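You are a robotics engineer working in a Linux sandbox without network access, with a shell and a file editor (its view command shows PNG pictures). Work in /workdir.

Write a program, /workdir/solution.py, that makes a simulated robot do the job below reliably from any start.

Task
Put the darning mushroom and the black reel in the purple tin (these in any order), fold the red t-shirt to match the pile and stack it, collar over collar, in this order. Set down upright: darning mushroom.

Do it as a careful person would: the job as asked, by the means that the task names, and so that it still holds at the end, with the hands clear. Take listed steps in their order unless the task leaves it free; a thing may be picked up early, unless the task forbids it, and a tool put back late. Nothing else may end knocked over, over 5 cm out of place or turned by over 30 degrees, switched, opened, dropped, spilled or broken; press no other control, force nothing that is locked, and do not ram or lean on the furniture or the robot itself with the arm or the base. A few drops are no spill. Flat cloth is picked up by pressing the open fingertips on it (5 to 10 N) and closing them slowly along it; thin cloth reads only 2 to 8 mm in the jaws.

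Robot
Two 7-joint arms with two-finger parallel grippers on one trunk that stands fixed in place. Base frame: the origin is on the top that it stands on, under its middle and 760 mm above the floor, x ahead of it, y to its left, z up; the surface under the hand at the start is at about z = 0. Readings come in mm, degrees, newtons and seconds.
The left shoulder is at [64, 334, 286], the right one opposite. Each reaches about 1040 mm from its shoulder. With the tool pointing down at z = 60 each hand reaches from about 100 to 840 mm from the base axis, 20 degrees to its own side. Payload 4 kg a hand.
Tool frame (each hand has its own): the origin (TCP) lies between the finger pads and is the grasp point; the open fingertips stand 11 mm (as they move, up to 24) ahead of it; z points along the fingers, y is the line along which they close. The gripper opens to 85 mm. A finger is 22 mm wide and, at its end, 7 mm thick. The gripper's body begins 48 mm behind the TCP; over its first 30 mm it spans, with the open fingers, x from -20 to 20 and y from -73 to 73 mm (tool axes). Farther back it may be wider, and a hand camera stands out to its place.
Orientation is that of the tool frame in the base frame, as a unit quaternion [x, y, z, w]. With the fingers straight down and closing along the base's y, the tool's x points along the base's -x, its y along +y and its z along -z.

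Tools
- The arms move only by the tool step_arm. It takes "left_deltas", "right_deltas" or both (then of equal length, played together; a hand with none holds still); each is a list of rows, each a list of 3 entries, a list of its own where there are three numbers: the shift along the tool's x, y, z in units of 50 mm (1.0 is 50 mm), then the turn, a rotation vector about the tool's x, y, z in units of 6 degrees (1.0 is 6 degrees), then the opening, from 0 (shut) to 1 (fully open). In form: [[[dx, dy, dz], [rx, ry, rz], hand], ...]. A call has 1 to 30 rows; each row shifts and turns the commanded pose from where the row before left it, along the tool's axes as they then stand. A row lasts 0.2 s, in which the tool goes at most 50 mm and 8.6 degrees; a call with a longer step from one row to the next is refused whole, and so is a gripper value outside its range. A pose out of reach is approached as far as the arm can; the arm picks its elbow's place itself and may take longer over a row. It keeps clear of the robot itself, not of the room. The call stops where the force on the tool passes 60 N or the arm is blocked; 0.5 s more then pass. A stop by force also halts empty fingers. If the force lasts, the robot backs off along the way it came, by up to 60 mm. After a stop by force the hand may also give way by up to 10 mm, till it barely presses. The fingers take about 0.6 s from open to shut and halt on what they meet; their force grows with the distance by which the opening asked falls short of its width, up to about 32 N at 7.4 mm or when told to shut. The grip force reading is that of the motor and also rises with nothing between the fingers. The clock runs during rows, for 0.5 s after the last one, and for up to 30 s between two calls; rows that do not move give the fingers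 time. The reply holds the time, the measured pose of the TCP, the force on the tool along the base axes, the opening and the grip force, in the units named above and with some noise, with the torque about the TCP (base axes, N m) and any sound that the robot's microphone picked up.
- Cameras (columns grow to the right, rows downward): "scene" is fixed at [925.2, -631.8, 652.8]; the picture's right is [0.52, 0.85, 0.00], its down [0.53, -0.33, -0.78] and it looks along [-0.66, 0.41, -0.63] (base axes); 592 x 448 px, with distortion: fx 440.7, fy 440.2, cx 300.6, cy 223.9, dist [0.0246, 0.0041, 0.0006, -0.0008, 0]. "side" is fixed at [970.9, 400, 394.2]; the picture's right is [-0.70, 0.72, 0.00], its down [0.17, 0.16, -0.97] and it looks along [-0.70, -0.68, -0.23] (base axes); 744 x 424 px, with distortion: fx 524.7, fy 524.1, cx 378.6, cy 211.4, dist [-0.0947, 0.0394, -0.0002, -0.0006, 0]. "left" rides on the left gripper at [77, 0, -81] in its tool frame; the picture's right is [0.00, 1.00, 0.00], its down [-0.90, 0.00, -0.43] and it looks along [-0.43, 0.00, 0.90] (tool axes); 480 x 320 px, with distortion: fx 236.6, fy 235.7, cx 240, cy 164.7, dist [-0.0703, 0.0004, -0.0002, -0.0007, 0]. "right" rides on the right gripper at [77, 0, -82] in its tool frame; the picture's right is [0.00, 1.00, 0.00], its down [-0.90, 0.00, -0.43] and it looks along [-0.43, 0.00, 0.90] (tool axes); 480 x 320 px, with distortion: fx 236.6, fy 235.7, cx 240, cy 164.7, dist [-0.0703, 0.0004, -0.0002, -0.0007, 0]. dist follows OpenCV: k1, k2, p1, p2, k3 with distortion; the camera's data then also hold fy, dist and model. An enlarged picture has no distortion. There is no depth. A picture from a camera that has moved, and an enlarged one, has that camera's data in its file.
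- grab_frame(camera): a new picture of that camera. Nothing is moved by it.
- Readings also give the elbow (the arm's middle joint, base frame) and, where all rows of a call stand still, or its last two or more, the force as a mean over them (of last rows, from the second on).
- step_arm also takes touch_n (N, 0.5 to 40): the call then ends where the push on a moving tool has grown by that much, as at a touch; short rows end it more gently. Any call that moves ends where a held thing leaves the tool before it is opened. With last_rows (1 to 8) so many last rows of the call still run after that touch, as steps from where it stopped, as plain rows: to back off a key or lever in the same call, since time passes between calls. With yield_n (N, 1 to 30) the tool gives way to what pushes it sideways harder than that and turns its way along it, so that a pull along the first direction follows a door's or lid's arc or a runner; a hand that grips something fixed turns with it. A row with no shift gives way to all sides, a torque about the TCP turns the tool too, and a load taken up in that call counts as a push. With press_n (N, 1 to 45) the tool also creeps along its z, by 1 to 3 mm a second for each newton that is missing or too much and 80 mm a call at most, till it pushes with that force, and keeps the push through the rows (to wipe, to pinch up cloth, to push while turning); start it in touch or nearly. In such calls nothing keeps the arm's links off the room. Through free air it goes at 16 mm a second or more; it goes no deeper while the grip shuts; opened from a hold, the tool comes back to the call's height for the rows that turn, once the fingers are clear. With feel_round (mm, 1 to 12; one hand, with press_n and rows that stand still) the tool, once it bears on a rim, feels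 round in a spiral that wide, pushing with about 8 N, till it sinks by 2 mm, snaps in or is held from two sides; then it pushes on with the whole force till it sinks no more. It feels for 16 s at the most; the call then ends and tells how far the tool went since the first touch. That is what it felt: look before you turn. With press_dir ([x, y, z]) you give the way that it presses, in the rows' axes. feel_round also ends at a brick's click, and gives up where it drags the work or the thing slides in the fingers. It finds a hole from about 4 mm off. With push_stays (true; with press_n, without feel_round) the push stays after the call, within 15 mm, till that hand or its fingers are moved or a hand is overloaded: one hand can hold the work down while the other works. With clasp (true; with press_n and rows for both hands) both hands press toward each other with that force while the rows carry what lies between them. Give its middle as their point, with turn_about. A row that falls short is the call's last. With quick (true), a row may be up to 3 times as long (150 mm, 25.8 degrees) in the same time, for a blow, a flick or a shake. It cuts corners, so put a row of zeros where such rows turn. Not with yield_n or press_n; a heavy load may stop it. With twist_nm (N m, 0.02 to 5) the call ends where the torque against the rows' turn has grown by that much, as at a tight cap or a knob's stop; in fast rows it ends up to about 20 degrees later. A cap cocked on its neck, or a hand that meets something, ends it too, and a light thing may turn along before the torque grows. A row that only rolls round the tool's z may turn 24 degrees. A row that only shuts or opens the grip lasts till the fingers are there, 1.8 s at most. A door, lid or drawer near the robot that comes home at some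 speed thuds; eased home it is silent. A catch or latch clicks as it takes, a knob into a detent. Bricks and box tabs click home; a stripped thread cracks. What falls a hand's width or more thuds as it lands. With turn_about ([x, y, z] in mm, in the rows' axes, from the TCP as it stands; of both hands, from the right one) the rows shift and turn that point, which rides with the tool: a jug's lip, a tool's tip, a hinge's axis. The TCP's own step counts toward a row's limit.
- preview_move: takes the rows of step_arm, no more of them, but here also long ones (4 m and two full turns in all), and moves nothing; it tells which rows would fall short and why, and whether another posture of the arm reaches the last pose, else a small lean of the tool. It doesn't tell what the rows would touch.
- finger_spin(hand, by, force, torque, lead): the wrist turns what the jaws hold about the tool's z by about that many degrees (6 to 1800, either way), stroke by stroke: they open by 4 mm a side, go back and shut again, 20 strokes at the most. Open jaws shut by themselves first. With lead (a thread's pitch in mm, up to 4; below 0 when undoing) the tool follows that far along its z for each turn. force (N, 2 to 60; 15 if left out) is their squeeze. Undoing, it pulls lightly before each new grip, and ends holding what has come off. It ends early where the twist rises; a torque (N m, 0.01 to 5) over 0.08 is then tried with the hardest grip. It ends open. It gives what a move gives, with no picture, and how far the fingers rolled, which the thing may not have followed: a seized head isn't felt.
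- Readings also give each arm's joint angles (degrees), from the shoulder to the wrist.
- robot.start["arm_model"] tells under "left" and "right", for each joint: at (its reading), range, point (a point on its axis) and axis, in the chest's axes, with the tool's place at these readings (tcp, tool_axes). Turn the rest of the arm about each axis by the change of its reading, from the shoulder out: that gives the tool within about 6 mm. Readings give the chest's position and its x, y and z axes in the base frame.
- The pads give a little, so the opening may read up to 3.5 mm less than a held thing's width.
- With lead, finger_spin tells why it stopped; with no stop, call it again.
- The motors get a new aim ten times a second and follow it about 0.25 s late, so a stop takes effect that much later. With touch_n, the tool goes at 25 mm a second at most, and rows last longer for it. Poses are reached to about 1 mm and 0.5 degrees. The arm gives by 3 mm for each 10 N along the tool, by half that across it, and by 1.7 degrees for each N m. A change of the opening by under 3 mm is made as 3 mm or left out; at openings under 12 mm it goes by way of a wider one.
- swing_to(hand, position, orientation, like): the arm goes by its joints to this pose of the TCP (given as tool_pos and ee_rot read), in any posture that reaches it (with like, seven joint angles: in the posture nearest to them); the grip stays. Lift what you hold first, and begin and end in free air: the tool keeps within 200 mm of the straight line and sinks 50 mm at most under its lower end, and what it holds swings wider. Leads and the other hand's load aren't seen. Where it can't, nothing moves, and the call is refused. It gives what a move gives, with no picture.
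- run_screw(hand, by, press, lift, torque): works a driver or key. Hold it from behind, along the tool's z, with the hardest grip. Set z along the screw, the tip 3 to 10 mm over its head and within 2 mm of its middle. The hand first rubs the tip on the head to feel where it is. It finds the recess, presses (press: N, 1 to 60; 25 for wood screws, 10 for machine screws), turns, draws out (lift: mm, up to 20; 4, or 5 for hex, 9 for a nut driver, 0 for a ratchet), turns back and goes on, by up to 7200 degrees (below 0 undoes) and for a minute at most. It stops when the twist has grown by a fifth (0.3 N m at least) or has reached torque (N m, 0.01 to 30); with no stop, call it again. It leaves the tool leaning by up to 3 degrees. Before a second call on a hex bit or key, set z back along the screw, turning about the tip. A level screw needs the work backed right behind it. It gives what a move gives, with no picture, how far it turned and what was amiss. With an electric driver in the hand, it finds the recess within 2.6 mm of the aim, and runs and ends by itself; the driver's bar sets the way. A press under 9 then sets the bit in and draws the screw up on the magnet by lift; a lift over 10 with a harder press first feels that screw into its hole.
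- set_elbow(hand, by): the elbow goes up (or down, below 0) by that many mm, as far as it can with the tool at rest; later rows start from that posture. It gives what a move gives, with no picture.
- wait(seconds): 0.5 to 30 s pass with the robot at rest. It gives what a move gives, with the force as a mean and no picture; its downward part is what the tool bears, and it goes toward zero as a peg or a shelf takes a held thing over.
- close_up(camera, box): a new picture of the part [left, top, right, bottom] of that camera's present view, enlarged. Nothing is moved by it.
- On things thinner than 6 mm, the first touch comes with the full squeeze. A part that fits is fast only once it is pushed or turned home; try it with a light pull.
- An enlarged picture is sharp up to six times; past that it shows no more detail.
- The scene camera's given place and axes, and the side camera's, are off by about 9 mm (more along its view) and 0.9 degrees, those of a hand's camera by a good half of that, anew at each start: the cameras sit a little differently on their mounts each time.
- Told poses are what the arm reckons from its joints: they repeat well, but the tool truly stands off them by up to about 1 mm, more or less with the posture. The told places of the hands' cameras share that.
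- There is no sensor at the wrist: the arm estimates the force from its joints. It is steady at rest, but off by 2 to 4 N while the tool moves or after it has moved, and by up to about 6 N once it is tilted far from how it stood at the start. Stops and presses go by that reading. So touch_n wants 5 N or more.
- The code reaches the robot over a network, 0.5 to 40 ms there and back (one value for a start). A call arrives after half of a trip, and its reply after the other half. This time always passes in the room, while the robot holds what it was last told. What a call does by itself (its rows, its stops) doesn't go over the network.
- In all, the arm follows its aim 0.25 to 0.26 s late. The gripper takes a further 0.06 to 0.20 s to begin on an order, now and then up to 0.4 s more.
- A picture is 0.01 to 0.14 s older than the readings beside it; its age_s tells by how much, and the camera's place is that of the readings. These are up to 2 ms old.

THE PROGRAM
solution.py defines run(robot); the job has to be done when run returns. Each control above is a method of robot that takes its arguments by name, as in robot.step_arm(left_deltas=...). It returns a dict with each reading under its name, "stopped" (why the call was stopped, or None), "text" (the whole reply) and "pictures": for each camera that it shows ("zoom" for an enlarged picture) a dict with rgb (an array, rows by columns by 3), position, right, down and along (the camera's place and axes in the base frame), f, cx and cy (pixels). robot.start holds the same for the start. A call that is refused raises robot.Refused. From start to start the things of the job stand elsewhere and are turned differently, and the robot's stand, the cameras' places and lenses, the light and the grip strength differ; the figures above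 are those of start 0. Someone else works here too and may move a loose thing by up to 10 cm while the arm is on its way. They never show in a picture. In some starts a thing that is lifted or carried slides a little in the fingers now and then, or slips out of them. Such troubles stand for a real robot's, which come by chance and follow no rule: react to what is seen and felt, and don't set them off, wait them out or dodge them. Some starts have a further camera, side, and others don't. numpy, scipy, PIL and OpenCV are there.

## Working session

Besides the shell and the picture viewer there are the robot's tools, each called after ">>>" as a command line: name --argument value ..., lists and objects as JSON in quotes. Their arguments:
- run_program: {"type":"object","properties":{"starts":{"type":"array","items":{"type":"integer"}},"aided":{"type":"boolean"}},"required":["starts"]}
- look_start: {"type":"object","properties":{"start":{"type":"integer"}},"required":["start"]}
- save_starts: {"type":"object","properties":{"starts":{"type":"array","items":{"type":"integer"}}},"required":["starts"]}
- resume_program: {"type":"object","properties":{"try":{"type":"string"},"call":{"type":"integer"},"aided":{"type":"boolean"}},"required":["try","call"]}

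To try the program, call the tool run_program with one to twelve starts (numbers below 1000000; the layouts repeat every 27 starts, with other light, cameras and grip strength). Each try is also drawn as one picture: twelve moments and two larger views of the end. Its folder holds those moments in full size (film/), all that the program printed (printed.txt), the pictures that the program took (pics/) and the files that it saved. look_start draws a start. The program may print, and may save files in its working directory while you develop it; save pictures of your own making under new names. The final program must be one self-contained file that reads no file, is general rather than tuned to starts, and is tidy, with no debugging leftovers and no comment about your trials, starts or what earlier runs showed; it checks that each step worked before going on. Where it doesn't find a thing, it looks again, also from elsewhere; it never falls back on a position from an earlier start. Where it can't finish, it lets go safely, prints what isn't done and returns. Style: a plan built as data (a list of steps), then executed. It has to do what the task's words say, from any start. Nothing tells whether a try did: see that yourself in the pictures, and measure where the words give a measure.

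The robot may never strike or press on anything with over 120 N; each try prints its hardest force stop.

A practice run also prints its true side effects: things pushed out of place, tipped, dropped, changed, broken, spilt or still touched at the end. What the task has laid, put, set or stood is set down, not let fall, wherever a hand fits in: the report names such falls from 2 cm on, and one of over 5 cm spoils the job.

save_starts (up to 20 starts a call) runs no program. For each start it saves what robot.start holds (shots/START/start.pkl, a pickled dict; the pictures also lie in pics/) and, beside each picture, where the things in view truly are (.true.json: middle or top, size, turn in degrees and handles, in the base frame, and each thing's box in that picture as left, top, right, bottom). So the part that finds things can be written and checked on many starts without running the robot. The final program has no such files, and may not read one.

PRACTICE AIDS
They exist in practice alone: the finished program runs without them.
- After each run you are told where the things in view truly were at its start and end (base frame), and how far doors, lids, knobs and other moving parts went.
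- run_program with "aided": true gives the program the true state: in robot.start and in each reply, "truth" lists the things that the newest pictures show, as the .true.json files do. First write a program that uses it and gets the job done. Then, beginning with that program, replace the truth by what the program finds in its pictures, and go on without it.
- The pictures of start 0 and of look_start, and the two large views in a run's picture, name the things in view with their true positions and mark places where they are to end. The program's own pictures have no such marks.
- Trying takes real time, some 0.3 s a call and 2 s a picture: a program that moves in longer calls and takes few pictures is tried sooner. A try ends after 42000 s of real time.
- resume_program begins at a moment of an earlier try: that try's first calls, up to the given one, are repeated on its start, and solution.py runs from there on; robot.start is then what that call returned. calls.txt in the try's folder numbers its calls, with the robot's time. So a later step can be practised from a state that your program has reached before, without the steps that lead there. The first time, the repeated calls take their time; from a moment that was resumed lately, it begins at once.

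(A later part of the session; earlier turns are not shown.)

>>> run_program --starts '[3240,3242,3243,3244,3245,3248,3252,3255,3256,3259,3263,3264]' --aided true

```text
start 3240: the program ran to its end; ended at 617 s after 389 calls; force stops 0; side effects: none; picture: runs/030_start3240/film.png
truly, at the start (base frame, mm): darning mushroom middle [199.0, -119.0, 41.0], turned 135.0 degrees; purple tin top [311.0, -191.0, 13.0], turned 135.0 degrees; black reel middle [221.0, -47.0, 29.0], turned 135.0 degrees; red t-shirt middle [683.0, -362.0, 32.0], its own corners (two of the hem, then the upper outer ends) [[736.0, -303.0, 1.0], [691.0, -360.0, 1.0], [579.0, -328.0, 1.0], [776.0, -378.0, 1.0]], the middle of its top edge [608.0, -406.0, 5.0], 20% lying open; bottle cap middle [351.0, -717.0, 185.0], turned 147.0 degrees; water bottle middle [351.0, -717.0, 94.0], turned 147.0 degrees; tub lid middle [339.0, -834.0, 115.0], turned 139.0 degrees; bead loop middle [456.0, -751.0, 5.0], turned to 0.0 degrees (shut -35.0, open 35.0); crumpled tissue middle [320.0, -629.0, 8.0], its own corners [[343.0, -640.0, 0.0], [324.0, -607.0, 0.0], [301.0, -620.0, 0.0], [315.0, -656.0, 0.0]], 56% lying open; door key middle [491.0, -755.0, 7.0], turned to 0.0 degrees (shut -35.0, open 35.0); blue door tag middle [511.0, -753.0, 4.0], turned to -0.0 degrees (shut -35.0, open 35.0); cellar key middle [506.0, -761.0, 1.0], turned to 0.0 degrees (shut -35.0, open 35.0); bunch of keys middle [479.0, -786.0, 4.0], turned 135.0 degrees; black door tag middle [505.0, -784.0, 2.0], turned to -0.0 degrees (shut -35.0, open 35.0); plastic tub middle [339.0, -834.0, 58.0], turned 139.0 degrees; key fob middle [456.0, -822.0, 7.0], turned to -0.0 degrees (shut -35.0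, open 35.0)
truly, at the end (base frame, mm): darning mushroom middle [335.0, -215.0, 45.0], turned 135.0 degrees; purple tin top [311.0, -191.0, 13.0], turned 135.0 degrees; black reel middle [288.0, -170.0, 33.0], turned 135.0 degrees; red t-shirt middle [445.0, -11.0, 63.0], its own corners (two of the hem, then the upper outer ends) [[401.0, -68.0, 59.0], [339.0, -43.0, 60.0], [404.0, 13.0, 55.0], [467.0, -5.0, 56.0]], the middle of its top edge [362.0, -83.0, 52.0], 29% lying open; purple tin middle [311.0, -191.0, 27.0], turned 135.0 degrees; small work board middle [272.0, -152.0, 5.0], turned 135.0 degrees; folded yellow t-shirt middle [442.0, -11.0, 40.0], turned 135.0 degrees; folded teal t-shirt middle [436.0, -5.0, 19.0], turned 133.0 degrees; white pile board middle [438.0, -7.0, 5.0], turned 135.0 degrees
truly, parts that move: bead loop turns from -35 (shut) to 35 (open) degrees: 0 at the start, 0 to 0 on the way, 0 at the end; door key turns from -35 (shut) to 35 (open) degrees: 0 at the start, 0 to 0 on the way, 0 at the end; blue door tag turns from -35 (shut) to 35 (open) degrees: -0 at the start, -0 to -0 on the way, -0 at the end; cellar key turns from -35 (shut) to 35 (open) degrees: 0 at the start, 0 to 0 on the way, 0 at the end; black door tag turns from -35 (shut) to 35 (open) degrees: -0 at the start, -0 to -0 on the way, -0 at the end; key fob turns from -35 (shut) to 35 (open) degrees: -0 at the start, -0 to -0 on the way, -0 at the end; remote minus key slides from 0 (shut) to 2 (open) mm: -0 at the start, -0 to -0 on the way, -0 at the end; remote plus key slides from 0 (shut) to 2 (open) mm: -0 at the start, -0 to -0 on the way, -0 at the end
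all steps are done

start 3242: the program ran to its end; ended at 710 s after 454 calls; force stops 0; side effects: none; picture: runs/030_start3242/film.png
truly, at the start (base frame, mm): darning mushroom middle [157.0, 375.0, 41.0], turned 90.0 degrees; purple tin top [185.0, 245.0, 13.0], turned 90.0 degrees; black reel middle [223.0, 410.0, 29.0], turned 90.0 degrees; red t-shirt middle [327.0, -139.0, 32.0], its own corners (two of the hem, then the upper outer ends) [[406.0, -135.0, 1.0], [334.0, -144.0, 1.0], [278.0, -41.0, 1.0], [382.0, -216.0, 1.0]], the middle of its top edge [243.0, -117.0, 5.0], 20% lying open; folded yellow t-shirt middle [405.0, 260.0, 40.0], turned 91.0 degrees; folded teal t-shirt middle [406.0, 268.0, 19.0], turned 89.0 degrees; white pile board middle [406.0, 265.0, 5.0], turned 90.0 degrees; wrist strap middle [224.0, 630.0, 2.0]; charging cable plug middle [175.0, 648.0, 3.0], turned 126.0 degrees; small work board middle [185.0, 300.0, 5.0], turned 90.0 degrees; purple tin middle [185.0, 245.0, 27.0], turned 90.0 degrees; power bank middle [139.0, 715.0, 12.0], turned 79.0 degrees
truly, at the end (base frame, mm): darning mushroom middle [188.0, 213.0, 45.0], turned 91.0 degrees; purple tin top [185.0, 245.0, 13.0], turned 90.0 degrees; black reel middle [186.0, 275.0, 33.0], turned 90.0 degrees; red t-shirt middle [424.0, 235.0, 61.0], its own corners (two of the hem, then the upper outer ends) [[335.0, 219.0, 55.0], [511.0, 160.0, 21.0], [413.0, 226.0, 69.0], [401.0, 239.0, 61.0]], the middle of its top edge [313.0, 238.0, 52.0], 31% lying open; purple tin middle [185.0, 245.0, 27.0], turned 90.0 degrees; small work board middle [185.0, 300.0, 5.0], turned 90.0 degrees
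truly, parts that move: cream card box lid turns from 90 (shut) to 0 (open) degrees: 0 at the start, 0 to 0 on the way, 0 at the end; cream card box back wall turns from 90 (shut) to 0 (open) degrees: -0 at the start, -0 to -0 on the way, -0 at the end; cream card box right side turns from 90 (shut) to 0 (open) degrees: 0 at the start, 0 to 0 on the way, 0 at the end; cream card box right lid wing turns from 90 (shut) to 0 (open) degrees: 0 at the start, 0 to 0 on the way, 0 at the end; cream card box right back ear turns from 90 (shut) to 0 (open) degrees: 0 at the start, 0 to 0 on the way, 0 at the end; door key turns from -35 (shut) to 35 (open) degrees: 0 at the start, 0 to 0 on the way, 0 at the end; cream card box right front ear turns from 90 (shut) to 0 (open) degrees: -0 at the start, -0 to -0 on the way, -0 at the end; cream card box inner wall turns from 90 (shut) to 0 (open) degrees: -0 at the start, -0 to -0 on the way, -0 at the end
all steps are done

start 3243: the program ran to its end; ended at 523 s after 322 calls; force stops 0; side effects: none; picture: runs/030_start3243/film.png
truly, at the start (base frame, mm): darning mushroom middle [242.0, -165.0, 41.0], turned 133.0 degrees; purple tin top [351.0, -242.0, 13.0], turned 133.0 degrees; black reel middle [267.0, -95.0, 29.0], turned 133.0 degrees; red t-shirt middle [674.0, -345.0, 32.0], its own corners (two of the hem, then the upper outer ends) [[622.0, -404.0, 1.0], [666.0, -347.0, 1.0], [779.0, -379.0, 1.0], [581.0, -329.0, 1.0]], the middle of its top edge [749.0, -301.0, 5.0], 20% lying open; bottle cap middle [351.0, -717.0, 185.0], turned 147.0 degrees; water bottle middle [351.0, -717.0, 94.0], turned 147.0 degrees; door key middle [491.0, -755.0, 7.0], turned to 0.0 degrees (shut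 -35.0, open 35.0); bead loop middle [456.0, -751.0, 5.0], turned to 0.0 degrees (shut -35.0, open 35.0); blue door tag middle [511.0, -753.0, 4.0], turned to -0.0 degrees (shut -35.0, open 35.0); crumpled tissue middle [320.0, -629.0, 8.0], its own corners [[343.0, -640.0, 0.0], [324.0, -607.0, 0.0], [301.0, -620.0, 0.0], [315.0, -656.0, 0.0]], 56% lying open; tub lid middle [339.0, -834.0, 115.0], turned 139.0 degrees; cellar key middle [506.0, -761.0, 1.0], turned to 0.0 degrees (shut -35.0, open 35.0); black door tag middle [505.0, -784.0, 2.0], turned to -0.0 degrees (shut -35.0, open 35.0); bunch of keys middle [479.0, -786.0, 4.0], turned 135.0 degrees; folded yellow t-shirt middle [446.0, -8.0, 40.0], turned 135.0 degrees; key fob middle [456.0, -822.0, 7.0], turned to -0.0 degrees (shut -35.0, open 35.0)
truly, at the end (base frame, mm): darning mushroom middle [372.0, -266.0, 45.0], turned 136.0 degrees; purple tin top [351.0, -242.0, 13.0], turned 133.0 degrees; black reel middle [327.0, -220.0, 33.0], turned 133.0 degrees; red t-shirt middle [448.0, -10.0, 63.0], its own corners (two of the hem, then the upper outer ends) [[425.0, -128.0, 54.0], [359.0, -42.0, 59.0], [414.0, 42.0, 67.0], [453.0, -26.0, 55.0]], the middle of its top edge [365.0, -82.0, 52.0], 28% lying open; purple tin middle [351.0, -242.0, 27.0], turned 133.0 degrees; folded yellow t-shirt middle [444.0, -8.0, 40.0], turned 137.0 degrees; small work board middle [314.0, -202.0, 5.0], turned 133.0 degrees; folded teal t-shirt middle [441.0, 0.0, 19.0], turned 132.0 degrees; white pile board middle [444.0, -3.0, 5.0], turned 134.0 degrees; aerial cable end middle [-10.0, -599.0, 363.0]
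truly, parts that move: door key turns from -35 (shut) to 35 (open) degrees: 0 at the start, 0 to 0 on the way, 0 at the end; bead loop turns from -35 (shut) to 35 (open) degrees: 0 at the start, 0 to 0 on the way, 0 at the end; blue door tag turns from -35 (shut) to 35 (open) degrees: -0 at the start, -0 to -0 on the way, -0 at the end; cellar key turns from -35 (shut) to 35 (open) degrees: 0 at the start, 0 to 0 on the way, 0 at the end; black door tag turns from -35 (shut) to 35 (open) degrees: -0 at the start, -0 to -0 on the way, -0 at the end; key fob turns from -35 (shut) to 35 (open) degrees: -0 at the start, -0 to -0 on the way, -0 at the end
spread the shirt face down: stopped in row 3 (right hand): the held thing left the tool; the commanded pose is now the measured one
all steps are done

start 3244: the program ran to its end; ended at 510 s after 322 calls; force stops 0; side effects: none; picture: runs/030_start3244/film.png
truly, at the start (base frame, mm): darning mushroom middle [199.0, -119.0, 41.0], turned 135.0 degrees; purple tin top [311.0, -191.0, 13.0], turned 135.0 degrees; black reel middle [221.0, -47.0, 29.0], turned 135.0 degrees; red t-shirt middle [683.0, -362.0, 32.0], its own corners (two of the hem, then the upper outer ends) [[736.0, -303.0, 1.0], [691.0, -360.0, 1.0], [579.0, -328.0, 1.0], [776.0, -378.0, 1.0]], the middle of its top edge [608.0, -406.0, 5.0], 20% lying open; bottle cap middle [351.0, -717.0, 185.0], turned 147.0 degrees; water bottle middle [351.0, -717.0, 94.0], turned 147.0 degrees; butterfly ornament middle [111.0, -741.0, 295.0], turned 135.0 degrees; folded yellow t-shirt middle [424.0, 10.0, 40.0], turned 138.0 degrees; crumpled tissue middle [320.0, -629.0, 8.0], its own corners [[343.0, -640.0, 0.0], [324.0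, -607.0, 0.0], [301.0, -620.0, 0.0], [315.0, -656.0, 0.0]], 56% lying open; folded teal t-shirt middle [418.0, 14.0, 19.0], turned 136.0 degrees; tub lid middle [339.0, -834.0, 115.0], turned 139.0 degrees; white pile board middle [421.0, 15.0, 5.0], turned 137.0 degrees; aerial cable end middle [-10.0, -599.0, 363.0]; tissue pack middle [210.0, -715.0, 26.0]; purple tin middle [311.0, -191.0, 27.0], turned 135.0 degrees; bead loop middle [456.0, -751.0, 5.0], turned to 0.0 degrees (shut -35.0, open 35.0)
truly, at the end (base frame, mm): darning mushroom middle [334.0, -215.0, 45.0], turned 139.0 degrees; purple tin top [311.0, -191.0, 13.0], turned 135.0 degrees; black reel middle [287.0, -169.0, 33.0], turned 136.0 degrees; red t-shirt middle [435.0, 11.0, 64.0], its own corners (two of the hem, then the upper outer ends) [[399.0, -70.0, 65.0], [371.0, -37.0, 71.0], [394.0, 17.0, 60.0], [479.0, -18.0, 59.0]], the middle of its top edge [374.0, -64.0, 52.0], 26% lying open; purple tin middle [311.0, -191.0, 27.0], turned 135.0 degrees; small work board middle [272.0, -152.0, 5.0], turned 135.0 degrees; folded yellow t-shirt middle [424.0, 10.0, 40.0], turned 138.0 degrees; folded teal t-shirt middle [418.0, 14.0, 19.0], turned 136.0 degrees; white pile board middle [421.0, 15.0, 5.0], turned 137.0 degrees; thread spool middle [56.0, -201.0, 12.0], turned -151.0 degrees
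truly, parts that move: bead loop turns from -35 (shut) to 35 (open) degrees: 0 at the start, 0 to 0 on the way, 0 at the end; door key turns from -35 (shut) to 35 (open) degrees: 0 at the start, 0 to 0 on the way, 0 at the end; blue door tag turns from -35 (shut) to 35 (open) degrees: -0 at the start, -0 to -0 on the way, -0 at the end; cellar key turns from -35 (shut) to 35 (open) degrees: 0 at the start, 0 to 0 on the way, 0 at the end; black door tag turns from -35 (shut) to 35 (open) degrees: -0 at the start, -0 to -0 on the way, -0 at the end; key fob turns from -35 (shut) to 35 (open) degrees: -0 at the start, -0 to -0 on the way, -0 at the end; remote plus key slides from 0 (shut) to 2 (open) mm: -0 at the start, -0 to -0 on the way, -0 at the end; remote minus key slides from 0 (shut) to 2 (open) mm: -0 at the start, -0 to -0 on the way, -0 at the end
all steps are done

start 3245: the program ran to its end; ended at 1060 s after 655 calls; force stops 0; side effects: none; picture: runs/030_start3245/film.png
truly, at the start (base frame, mm): darning mushroom middle [157.0, 375.0, 41.0], turned 90.0 degrees; purple tin top [185.0, 245.0, 13.0], turned 90.0 degrees; black reel middle [223.0, 410.0, 29.0], turned 90.0 degrees; red t-shirt middle [333.0, -121.0, 32.0], its own corners (two of the hem, then the upper outer ends) [[254.0, -125.0, 1.0], [326.0, -116.0, 1.0], [382.0, -219.0, 1.0], [278.0, -44.0, 1.0]], the middle of its top edge [417.0, -143.0, 5.0], 20% lying open; folded yellow t-shirt middle [404.0, 280.0, 40.0], turned 91.0 degrees; folded teal t-shirt middle [405.0, 289.0, 19.0], turned 89.0 degrees; white pile board middle [405.0, 285.0, 5.0], turned 90.0 degrees; purple tin middle [185.0, 245.0, 27.0], turned 90.0 degrees; wrist strap middle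 [224.0, 630.0, 2.0]; charging cable plug middle [175.0, 648.0, 3.0], turned 126.0 degrees; small work board middle [185.0, 300.0, 5.0], turned 90.0 degrees
truly, at the end (base frame, mm): darning mushroom middle [186.0, 210.0, 45.0], turned 91.0 degrees; purple tin top [185.0, 245.0, 13.0], turned 90.0 degrees; black reel middle [186.0, 277.0, 33.0], turned 80.0 degrees; red t-shirt middle [253.0, -168.0, 13.0], its own corners (two of the hem, then the upper outer ends) [[247.0, -360.0, 4.0], [408.0, -325.0, 3.0], [296.0, -238.0, 15.0], [246.0, -105.0, 1.0]], the middle of its top edge [209.0, -1.0, 16.0], 42% lying open; purple tin middle [185.0, 245.0, 27.0], turned 90.0 degrees; blue door tag middle [-71.0, -294.0, 4.0], turned to -0.0 degrees (shut -35.0, open 35.0); small work board middle [185.0, 300.0, 5.0], turned 90.0 degrees; door key middle [-87.0, -281.0, 7.0], turned to 0.0 degrees (shut -35.0, open 35.0); black door tag middle [-97.0, -311.0, 2.0], turned to -0.0 degrees (shut -35.0, open 35.0); blue shorts middle [431.0, -541.0, 31.0], its own corners (two of the hem, then the upper outer ends) [[480.0, -557.0, 1.0], [438.0, -441.0, 1.0], [397.0, -490.0, 1.0], [400.0, -534.0, 1.0]], the middle of its top edge [338.0, -571.0, 5.0], 26% lying open; crumpled tissue middle [-118.0, -71.0, 8.0], its own corners [[-110.0, -95.0, 0.0], [-100.0, -59.0, 0.0], [-125.0, -51.0, 0.0], [-141.0, -87.0, 0.0]], 56% lying open; bunch of keys middle [-117.0, -294.0, 4.0], turned 90.0 degrees; bead loop middle [-108.0, -254.0, 5.0], turned to 0.0 degrees (shut -35.0, open 35.0); folded yellow t-shirt middle [379.0, 309.0, 40.0], turned 105.0 degrees; white pile board middle [405.0, 285.0, 5.0], turned 90.0 degrees; folded teal t-shirt middle [404.0, 289.0, 19.0], turned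 89.0 degrees
truly, parts that move: blue door tag turns from -35 (shut) to 35 (open) degrees: -0 at the start, -0 to -0 on the way, -0 at the end; black door tag turns from -35 (shut) to 35 (open) degrees: -0 at the start, -0 to -0 on the way, -0 at the end; door key turns from -35 (shut) to 35 (open) degrees: 0 at the start, 0 to 0 on the way, 0 at the end; key fob turns from -35 (shut) to 35 (open) degrees: -0 at the start, -0 to -0 on the way, -0 at the end; bead loop turns from -35 (shut) to 35 (open) degrees: 0 at the start, 0 to 0 on the way, 0 at the end; remote minus key slides from 0 (shut) to 2 (open) mm: -0 at the start, -0 to -0 on the way, -0 at the end; cellar key turns from -35 (shut) to 35 (open) degrees: 0 at the start, 0 to 0 on the way, 0 at the end; remote plus key slides from 0 (shut) to 2 (open) mm: -0 at the start, -0 to -0 on the way, -0 at the end
stand the black reel in the tin: the black reel is not where it was seen
stack the shirt on the pile: the folded shirt is not of the pile's size
spread the shirt face down: the cloth does not come into the fingers
spread the shirt face down: the cloth does not come into the fingers
el({hand: pose}, sight=sight)
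    ~~~~~~~~~~~~~~~~^^^^^^^^^^^^^^^^^^^^^^^^^^^
  File "solution.py", line 413, in travel
    self.move(low)
    ~~~~~~~~~^^^^^
  File "solution.py", line 481, in move
    self.reply = self.robot.step_arm(**self.deltas(part), **options)
                 ~~~~~~~~~~~~~~~~~~~^^^^^^^^^^^^^^^^^^^^^^^^^^^^^^^^
  File "solution.py", line 2264, in step_arm
    if time.time() - DEV["t0"] > DEV.get("limit", 14000): raise RuntimeError("dev time limit")
                                                          ^^^^^^^^^^^^^^^^^^^^^^^^^^^^^^^^^^^^
RuntimeError: dev time limit

start 3248: the program ran to its end; ended at 492 s after 308 calls; force stops 0; side effects: none; picture: runs/030_start3248/film.png
truly, at the start (base frame, mm): darning mushroom middle [199.0, -119.0, 41.0], turned 135.0 degrees; purple tin top [311.0, -191.0, 13.0], turned 135.0 degrees; black reel middle [221.0, -47.0, 29.0], turned 135.0 degrees; red t-shirt middle [688.0, -363.0, 35.0], its own corners (two of the hem, then the upper outer ends) [[714.0, -398.0, 1.0], [665.0, -377.0, 2.0], [600.0, -288.0, 1.0], [757.0, -350.0, 1.0]], the middle of its top edge [668.0, -341.0, 56.0], 18% lying open; bottle cap middle [351.0, -717.0, 185.0], turned 147.0 degrees; folded yellow t-shirt middle [443.0, -7.0, 40.0], turned 134.0 degrees; folded teal t-shirt middle [437.0, 1.0, 19.0], turned 132.0 degrees; white pile board middle [441.0, -3.0, 5.0], turned 133.0 degrees; water bottle middle [351.0, -717.0, 94.0], turned 147.0 degrees; crumpled tissue middle [320.0, -629.0, 8.0], its own corners [[343.0, -640.0, 0.0], [324.0, -607.0, 0.0], [301.0, -620.0, 0.0], [315.0, -656.0, 0.0]], 56% lying open; butterfly ornament middle [111.0, -741.0, 295.0], turned 135.0 degrees; tub lid middle [339.0, -834.0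, 115.0], turned 139.0 degrees; purple tin middle [311.0, -191.0, 27.0], turned 135.0 degrees; aerial cable end middle [-10.0, -599.0, 363.0]; tissue pack middle [210.0, -715.0, 26.0]; bead loop middle [456.0, -751.0, 5.0], turned to 0.0 degrees (shut -35.0, open 35.0)
truly, at the end (base frame, mm): darning mushroom middle [333.0, -215.0, 45.0], turned 135.0 degrees; purple tin top [311.0, -191.0, 13.0], turned 135.0 degrees; black reel middle [288.0, -170.0, 33.0], turned 136.0 degrees; red t-shirt middle [452.0, -3.0, 64.0], its own corners (two of the hem, then the upper outer ends) [[413.0, -103.0, 52.0], [349.0, -4.0, 62.0], [456.0, -33.0, 57.0], [531.0, 6.0, 63.0]], the middle of its top edge [377.0, -84.0, 52.0], 28% lying open; purple tin middle [311.0, -191.0, 27.0], turned 135.0 degrees; small work board middle [272.0, -152.0, 5.0], turned 135.0 degrees; thread spool middle [56.0, -201.0, 12.0], turned -151.0 degrees
truly, parts that move: bead loop turns from -35 (shut) to 35 (open) degrees: 0 at the start, 0 to 0 on the way, 0 at the end; door key turns from -35 (shut) to 35 (open) degrees: 0 at the start, 0 to 0 on the way, 0 at the end; blue door tag turns from -35 (shut) to 35 (open) degrees: -0 at the start, -0 to -0 on the way, -0 at the end; black door tag turns from -35 (shut) to 35 (open) degrees: -0 at the start, -0 to -0 on the way, -0 at the end; key fob turns from -35 (shut) to 35 (open) degrees: -0 at the start, -0 to -0 on the way, -0 at the end; cellar key turns from -35 (shut) to 35 (open) degrees: 0 at the start, 0 to 0 on the way, 0 at the end
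all steps are done

start 3252: the program ran to its end; ended at 529 s after 332 calls; force stops 0; side effects: none; picture: runs/030_start3252/film.png
truly, at the start (base frame, mm): darning mushroom middle [231.0, -154.0, 41.0], turned 130.0 degrees; purple tin top [336.0, -235.0, 13.0], turned 130.0 degrees; black reel middle [259.0, -85.0, 29.0], turned 130.0 degrees; red t-shirt middle [683.0, -362.0, 32.0], its own corners (two of the hem, then the upper outer ends) [[736.0, -303.0, 1.0], [691.0, -360.0, 1.0], [579.0, -328.0, 1.0], [776.0, -378.0, 1.0]], the middle of its top edge [608.0, -406.0, 5.0], 20% lying open; bottle cap middle [351.0, -717.0, 185.0], turned 147.0 degrees; folded yellow t-shirt middle [441.0, -11.0, 40.0], turned 136.0 degrees; folded teal t-shirt middle [436.0, -5.0, 19.0], turned 134.0 degrees; water bottle middle [351.0, -717.0, 94.0], turned 147.0 degrees; white pile board middle [438.0, -7.0, 5.0], turned 135.0 degrees; crumpled tissue middle [320.0, -629.0, 8.0], its own corners [[343.0, -640.0, 0.0], [324.0, -607.0, 0.0], [301.0, -620.0, 0.0], [315.0, -656.0, 0.0]], 56% lying open; butterfly ornament middle [111.0, -741.0, 295.0], turned 135.0 degrees; tub lid middle [339.0, -834.0, 115.0], turned 139.0 degrees; tissue pack middle [210.0, -715.0, 26.0]; purple tin middle [336.0, -235.0, 27.0], turned 130.0 degrees; bead loop middle [456.0, -751.0, 5.0], turned to 0.0 degrees (shut -35.0, open 35.0); door key middle [491.0, -755.0, 7.0], turned to 0.0 degrees (shut -35.0, open 35.0)
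truly, at the end (base frame, mm): darning mushroom middle [358.0, -258.0, 45.0], turned 130.0 degrees; purple tin top [336.0, -235.0, 13.0], turned 130.0 degrees; black reel middle [315.0, -209.0, 33.0], turned 131.0 degrees; red t-shirt middle [436.0, -5.0, 65.0], its own corners (two of the hem, then the upper outer ends) [[409.0, -50.0, 59.0], [362.0, -47.0, 63.0], [397.0, 11.0, 55.0], [467.0, -47.0, 64.0]], the middle of its top edge [366.0, -90.0, 52.0], 28% lying open; purple tin middle [336.0, -235.0, 27.0], turned 130.0 degrees; small work board middle [300.0, -193.0, 5.0], turned 130.0 degrees; aerial cable end middle [-10.0, -599.0, 363.0]
truly, parts that move: bead loop turns from -35 (shut) to 35 (open) degrees: 0 at the start, 0 to 0 on the way, 0 at the end; door key turns from -35 (shut) to 35 (open) degrees: 0 at the start, 0 to 0 on the way, 0 at the end; blue door tag turns from -35 (shut) to 35 (open) degrees: -0 at the start, -0 to -0 on the way, -0 at the end; cellar key turns from -35 (shut) to 35 (open) degrees: 0 at the start, 0 to 0 on the way, 0 at the end; black door tag turns from -35 (shut) to 35 (open) degrees: -0 at the start, -0 to -0 on the way, -0 at the end; key fob turns from -35 (shut) to 35 (open) degrees: -0 at the start, -0 to -0 on the way, -0 at the end; remote minus key slides from 0 (shut) to 2 (open) mm: -0 at the start, -0 to -0 on the way, -0 at the end; remote plus key slides from 0 (shut) to 2 (open) mm: -0 at the start, -0 to -0 on the way, -0 at the end
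all steps are done

start 3255: the program ran to its end; ended at 703 s after 418 calls; force stops 0; side effects: none; picture: runs/030_start3255/film.png
truly, at the start (base frame, mm): darning mushroom middle [203.0, -129.0, 41.0], turned 136.0 degrees; purple tin top [315.0, -200.0, 13.0], turned 136.0 degrees; black reel middle [223.0, -58.0, 29.0], turned 136.0 degrees; red t-shirt middle [674.0, -345.0, 32.0], its own corners (two of the hem, then the upper outer ends) [[622.0, -404.0, 1.0], [666.0, -347.0, 1.0], [779.0, -379.0, 1.0], [581.0, -329.0, 1.0]], the middle of its top edge [749.0, -301.0, 5.0], 20% lying open; bottle cap middle [351.0, -717.0, 185.0], turned 147.0 degrees; water bottle middle [351.0, -717.0, 94.0], turned 147.0 degrees; crumpled tissue middle [320.0, -629.0, 8.0], its own corners [[343.0, -640.0, 0.0], [324.0, -607.0, 0.0], [301.0, -620.0, 0.0], [315.0, -656.0, 0.0]], 56% lying open; folded yellow t-shirt middle [411.0, 23.0, 40.0], turned 134.0 degrees; bead loop middle [456.0, -751.0, 5.0], turned to 0.0 degrees (shut -35.0, open 35.0); door key middle [491.0, -755.0, 7.0], turned to 0.0 degrees (shut -35.0, open 35.0); blue door tag middle [511.0, -753.0, 4.0], turned to -0.0 degrees (shut -35.0, open 35.0); tub lid middle [339.0, -834.0, 115.0], turned 139.0 degrees; folded teal t-shirt middle [404.0, 31.0, 19.0], turned 131.0 degrees; black door tag middle [505.0, -784.0, 2.0], turned to -0.0 degrees (shut -35.0, open 35.0); bunch of keys middle [479.0, -786.0, 4.0], turned 135.0 degrees; white pile board middle [408.0, 28.0, 5.0], turned 133.0 degrees
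truly, at the end (base frame, mm): darning mushroom middle [337.0, -223.0, 45.0], turned 136.0 degrees; purple tin top [315.0, -200.0, 13.0], turned 136.0 degrees; black reel middle [291.0, -177.0, 33.0], turned 136.0 degrees; red t-shirt middle [402.0, 8.0, 64.0], its own corners (two of the hem, then the upper outer ends) [[381.0, -67.0, 56.0], [329.0, -18.0, 65.0], [372.0, 20.0, 56.0], [388.0, 3.0, 55.0]], the middle of its top edge [338.0, -52.0, 53.0], 28% lying open; purple tin middle [315.0, -200.0, 27.0], turned 136.0 degrees; small work board middle [276.0, -161.0, 5.0], turned 136.0 degrees; aerial cable end middle [-10.0, -599.0, 363.0]; thread spool middle [56.0, -201.0, 12.0], turned -151.0 degrees
truly, parts that move: bead loop turns from -35 (shut) to 35 (open) degrees: 0 at the start, 0 to 0 on the way, 0 at the end; door key turns from -35 (shut) to 35 (open) degrees: 0 at the start, 0 to 0 on the way, 0 at the end; blue door tag turns from -35 (shut) to 35 (open) degrees: -0 at the start, -0 to -0 on the way, -0 at the end; black door tag turns from -35 (shut) to 35 (open) degrees: -0 at the start, -0 to -0 on the way, -0 at the end; key fob turns from -35 (shut) to 35 (open) degrees: -0 at the start, -0 to -0 on the way, -0 at the end; cream card box right front ear turns from 90 (shut) to 0 (open) degrees: -0 at the start, -0 to -0 on the way, -0 at the end; cream card box right side turns from 90 (shut) to 0 (open) degrees: 0 at the start, 0 to 0 on the way, 0 at the end; cellar key turns from -35 (shut) to 35 (open) degrees: 0 at the start, 0 to 0 on the way, 0 at the end
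all steps are done

start 3256: the program ran to its end; ended at 755 s after 449 calls; force stops 0; side effects: none; picture: runs/030_start3256/film.png
truly, at the start (base frame, mm): darning mushroom middle [157.0, 375.0, 41.0], turned 90.0 degrees; purple tin top [185.0, 245.0, 13.0], turned 90.0 degrees; black reel middle [223.0, 410.0, 29.0], turned 90.0 degrees; red t-shirt middle [330.0, -117.0, 35.0], its own corners (two of the hem, then the upper outer ends) [[337.0, -73.0, 1.0], [357.0, -123.0, 2.0], [340.0, -232.0, 1.0], [272.0, -77.0, 1.0]], the middle of its top edge [330.0, -146.0, 57.0], 18% lying open; folded yellow t-shirt middle [404.0, 280.0, 40.0], turned 91.0 degrees; folded teal t-shirt middle [405.0, 289.0, 19.0], turned 89.0 degrees; white pile board middle [405.0, 285.0, 5.0], turned 90.0 degrees; purple tin middle [185.0, 245.0, 27.0], turned 90.0 degrees; wrist strap middle [224.0, 630.0, 2.0]; charging cable plug middle [175.0, 648.0, 3.0], turned 126.0 degrees; small work board middle [185.0, 300.0, 5.0], turned 90.0 degrees; power bank middle [139.0, 715.0, 12.0], turned 80.0 degrees
truly, at the end (base frame, mm): darning mushroom middle [188.0, 211.0, 45.0], turned 91.0 degrees; purple tin top [185.0, 245.0, 13.0], turned 90.0 degrees; black reel middle [184.0, 277.0, 33.0], turned 72.0 degrees; red t-shirt middle [412.0, 286.0, 64.0], its own corners (two of the hem, then the upper outer ends) [[331.0, 265.0, 61.0], [339.0, 310.0, 61.0], [381.0, 281.0, 72.0], [415.0, 236.0, 59.0]], the middle of its top edge [299.0, 291.0, 52.0], 28% lying open; purple tin middle [185.0, 245.0, 27.0], turned 90.0 degrees; small work board middle [185.0, 300.0, 5.0], turned 90.0 degrees; folded yellow t-shirt middle [405.0, 284.0, 40.0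], turned 88.0 degrees; folded teal t-shirt middle [404.0, 291.0, 19.0], turned 88.0 degrees; white pile board middle [404.0, 288.0, 5.0], turned 90.0 degrees
truly, parts that move: door key turns from -35 (shut) to 35 (open) degrees: 0 at the start, 0 to 0 on the way, 0 at the end; bead loop turns from -35 (shut) to 35 (open) degrees: 0 at the start, 0 to 0 on the way, 0 at the end; blue door tag turns from -35 (shut) to 35 (open) degrees: -0 at the start, -0 to -0 on the way, -0 at the end; black door tag turns from -35 (shut) to 35 (open) degrees: -0 at the start, -0 to -0 on the way, -0 at the end; key fob turns from -35 (shut) to 35 (open) degrees: -0 at the start, -0 to -0 on the way, -0 at the end; cellar key turns from -35 (shut) to 35 (open) degrees: 0 at the start, 0 to 0 on the way, 0 at the end
all steps are done

start 3259: the program ran to its end; ended at 584 s after 347 calls; force stops 0; side effects: none; picture: runs/030_start3259/film.png
truly, at the start (base frame, mm): darning mushroom middle [199.0, -119.0, 41.0], turned 135.0 degrees; purple tin top [311.0, -191.0, 13.0], turned 135.0 degrees; black reel middle [221.0, -47.0, 29.0], turned 135.0 degrees; red t-shirt middle [688.0, -363.0, 35.0], its own corners (two of the hem, then the upper outer ends) [[714.0, -398.0, 1.0], [665.0, -377.0, 2.0], [600.0, -288.0, 1.0], [757.0, -350.0, 1.0]], the middle of its top edge [668.0, -341.0, 56.0], 18% lying open; bottle cap middle [351.0, -717.0, 185.0], turned 147.0 degrees; folded yellow t-shirt middle [441.0, -11.0, 40.0], turned 136.0 degrees; folded teal t-shirt middle [436.0, -5.0, 19.0], turned 134.0 degrees; water bottle middle [351.0, -717.0, 94.0], turned 147.0 degrees; butterfly ornament middle [111.0, -741.0, 295.0], turned 135.0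 degrees; white pile board middle [438.0, -7.0, 5.0], turned 135.0 degrees; crumpled tissue middle [320.0, -629.0, 8.0], its own corners [[343.0, -640.0, 0.0], [324.0, -607.0, 0.0], [301.0, -620.0, 0.0], [315.0, -656.0, 0.0]], 56% lying open; aerial cable end middle [-10.0, -599.0, 363.0]; tub lid middle [339.0, -834.0, 115.0], turned 139.0 degrees; purple tin middle [311.0, -191.0, 27.0], turned 135.0 degrees; tissue pack middle [210.0, -715.0, 26.0]; small work board middle [272.0, -152.0, 5.0], turned 135.0 degrees
truly, at the end (base frame, mm): darning mushroom middle [334.0, -216.0, 45.0], turned 135.0 degrees; purple tin top [311.0, -191.0, 13.0], turned 135.0 degrees; black reel middle [290.0, -169.0, 33.0], turned 134.0 degrees; red t-shirt middle [435.0, -9.0, 63.0], its own corners (two of the hem, then the upper outer ends) [[416.0, -108.0, 54.0], [357.0, -34.0, 60.0], [421.0, -44.0, 57.0], [462.0, -46.0, 56.0]], the middle of its top edge [368.0, -79.0, 52.0], 28% lying open; purple tin middle [311.0, -191.0, 27.0], turned 135.0 degrees; small work board middle [272.0, -152.0, 5.0], turned 135.0 degrees; folded yellow t-shirt middle [435.0, -4.0, 40.0], turned 135.0 degrees; folded teal t-shirt middle [435.0, -4.0, 19.0], turned 134.0 degrees; white pile board middle [438.0, -7.0, 5.0], turned 135.0 degrees
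truly, parts that move: bead loop turns from -35 (shut) to 35 (open) degrees: 0 at the start, 0 to 0 on the way, 0 at the end; door key turns from -35 (shut) to 35 (open) degrees: 0 at the start, 0 to 0 on the way, 0 at the end; blue door tag turns from -35 (shut) to 35 (open) degrees: -0 at the start, -0 to -0 on the way, -0 at the end; cellar key turns from -35 (shut) to 35 (open) degrees: 0 at the start, 0 to 0 on the way, 0 at the end; cream card box right front ear turns from 90 (shut) to 0 (open) degrees: -0 at the start, -0 to -0 on the way, -0 at the end; cream card box inner wall turns from 90 (shut) to 0 (open) degrees: -0 at the start, -0 to -0 on the way, -0 at the end; cream card box wall top turns from 90 (shut) to 0 (open) degrees: -0 at the start, -0 to -0 on the way, -0 at the end; cream card box front wall turns from 90 (shut) to 0 (open) degrees: -0 at the start, -0 to -0 on the way, -0 at the end
all steps are done

start 3263: the program ran to its end; ended at 721 s after 429 calls; force stops 0; side effects: none; picture: runs/030_start3263/film.png
truly, at the start (base frame, mm): darning mushroom middle [157.0, 375.0, 41.0], turned 90.0 degrees; purple tin top [185.0, 245.0, 13.0], turned 90.0 degrees; black reel middle [223.0, 410.0, 29.0], turned 90.0 degrees; red t-shirt middle [330.0, -117.0, 35.0], its own corners (two of the hem, then the upper outer ends) [[337.0, -73.0, 1.0], [357.0, -123.0, 2.0], [339.0, -233.0, 1.0], [272.0, -77.0, 1.0]], the middle of its top edge [329.0, -146.0, 57.0], 18% lying open; folded yellow t-shirt middle [404.0, 280.0, 40.0], turned 91.0 degrees; folded teal t-shirt middle [405.0, 288.0, 19.0], turned 89.0 degrees; white pile board middle [405.0, 285.0, 5.0], turned 90.0 degrees; purple tin middle [185.0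, 245.0, 27.0], turned 90.0 degrees; wrist strap middle [224.0, 630.0, 2.0]; small work board middle [185.0, 300.0, 5.0], turned 90.0 degrees; charging cable plug middle [175.0, 648.0, 3.0], turned 126.0 degrees
truly, at the end (base frame, mm): darning mushroom middle [186.0, 221.0, 45.0], turned 95.0 degrees; purple tin top [185.0, 245.0, 13.0], turned 90.0 degrees; black reel middle [184.0, 276.0, 33.0], turned 92.0 degrees; red t-shirt middle [377.0, 284.0, 64.0], its own corners (two of the hem, then the upper outer ends) [[286.0, 254.0, 60.0], [289.0, 332.0, 67.0], [335.0, 379.0, 51.0], [373.0, 234.0, 59.0]], the middle of its top edge [281.0, 282.0, 54.0], 27% lying open; purple tin middle [185.0, 245.0, 27.0], turned 90.0 degrees; folded yellow t-shirt middle [382.0, 284.0, 40.0], turned 88.0 degrees; small work board middle [185.0, 300.0, 5.0], turned 90.0 degrees; folded teal t-shirt middle [383.0, 287.0, 19.0], turned 86.0 degrees; white pile board middle [383.0, 278.0, 5.0], turned 88.0 degrees
truly, parts that move: cream card box lid turns from 90 (shut) to 0 (open) degrees: 0 at the start, 0 to 0 on the way, 0 at the end; cream card box back wall turns from 90 (shut) to 0 (open) degrees: -0 at the start, -0 to -0 on the way, -0 at the end; cream card box right side turns from 90 (shut) to 0 (open) degrees: 0 at the start, 0 to 0 on the way, 0 at the end; cream card box right lid wing turns from 90 (shut) to 0 (open) degrees: 0 at the start, 0 to 0 on the way, 0 at the end; cream card box right back ear turns from 90 (shut) to 0 (open) degrees: 0 at the start, 0 to 0 on the way, 0 at the end; blue door tag turns from -35 (shut) to 35 (open) degrees: -0 at the start, -0 to -0 on the way, -0 at the end; door key turns from -35 (shut) to 35 (open) degrees: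 0 at the start, 0 to 0 on the way, 0 at the end; black door tag turns from -35 (shut) to 35 (open) degrees: -0 at the start, -0 to -0 on the way, -0 at the end
all steps are done

start 3264: the program ran to its end; ended at 470 s after 286 calls; force stops 0; side effects: none; picture: runs/030_start3264/film.png
truly, at the start (base frame, mm): darning mushroom middle [199.0, -119.0, 41.0], turned 135.0 degrees; purple tin top [311.0, -191.0, 13.0], turned 135.0 degrees; black reel middle [221.0, -47.0, 29.0], turned 135.0 degrees; red t-shirt middle [688.0, -363.0, 35.0], its own corners (two of the hem, then the upper outer ends) [[714.0, -398.0, 1.0], [665.0, -377.0, 2.0], [600.0, -288.0, 1.0], [757.0, -350.0, 1.0]], the middle of its top edge [668.0, -341.0, 56.0], 18% lying open; bottle cap middle [351.0, -717.0, 185.0], turned 147.0 degrees; water bottle middle [351.0, -717.0, 94.0], turned 147.0 degrees; crumpled tissue middle [320.0, -629.0, 8.0], its own corners [[343.0, -640.0, 0.0], [324.0, -607.0, 0.0], [301.0, -620.0, 0.0], [315.0, -656.0, 0.0]], 56% lying open; folded yellow t-shirt middle [441.0, -11.0, 40.0], turned 136.0 degrees; bead loop middle [456.0, -751.0, 5.0], turned to 0.0 degrees (shut -35.0, open 35.0); tub lid middle [339.0, -834.0, 115.0], turned 139.0 degrees; door key middle [491.0, -755.0, 7.0], turned to 0.0 degrees (shut -35.0, open 35.0); folded teal t-shirt middle [436.0, -5.0, 19.0], turned 134.0 degrees; blue door tag middle [511.0, -753.0, 4.0], turned to -0.0 degrees (shut -35.0, open 35.0); white pile board middle [438.0, -7.0, 5.0], turned 135.0 degrees; tissue pack middle [210.0, -715.0, 26.0]; bunch of keys middle [479.0, -786.0, 4.0], turned 135.0 degrees
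truly, at the end (base frame, mm): darning mushroom middle [334.0, -211.0, 45.0], turned 132.0 degrees; purple tin top [311.0, -191.0, 13.0], turned 135.0 degrees; black reel middle [288.0, -168.0, 33.0], turned 135.0 degrees; red t-shirt middle [450.0, -21.0, 62.0], its own corners (two of the hem, then the upper outer ends) [[430.0, -133.0, 56.0], [377.0, -50.0, 70.0], [431.0, -47.0, 55.0], [441.0, -70.0, 55.0]], the middle of its top edge [380.0, -81.0, 53.0], 29% lying open; purple tin middle [311.0, -191.0, 27.0], turned 135.0 degrees; small work board middle [272.0, -152.0, 5.0], turned 135.0 degrees; folded yellow t-shirt middle [441.0, -11.0, 40.0], turned 136.0 degrees; folded teal t-shirt middle [436.0, -5.0, 19.0], turned 134.0 degrees; white pile board middle [438.0, -7.0, 5.0], turned 135.0 degrees
truly, parts that move: bead loop turns from -35 (shut) to 35 (open) degrees: 0 at the start, 0 to 0 on the way, 0 at the end; door key turns from -35 (shut) to 35 (open) degrees: 0 at the start, 0 to 0 on the way, 0 at the end; blue door tag turns from -35 (shut) to 35 (open) degrees: -0 at the start, -0 to -0 on the way, -0 at the end; black door tag turns from -35 (shut) to 35 (open) degrees: -0 at the start, -0 to -0 on the way, -0 at the end; key fob turns from -35 (shut) to 35 (open) degrees: -0 at the start, -0 to -0 on the way, -0 at the end; cellar key turns from -35 (shut) to 35 (open) degrees: 0 at the start, 0 to 0 on the way, 0 at the end
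all steps are done
```

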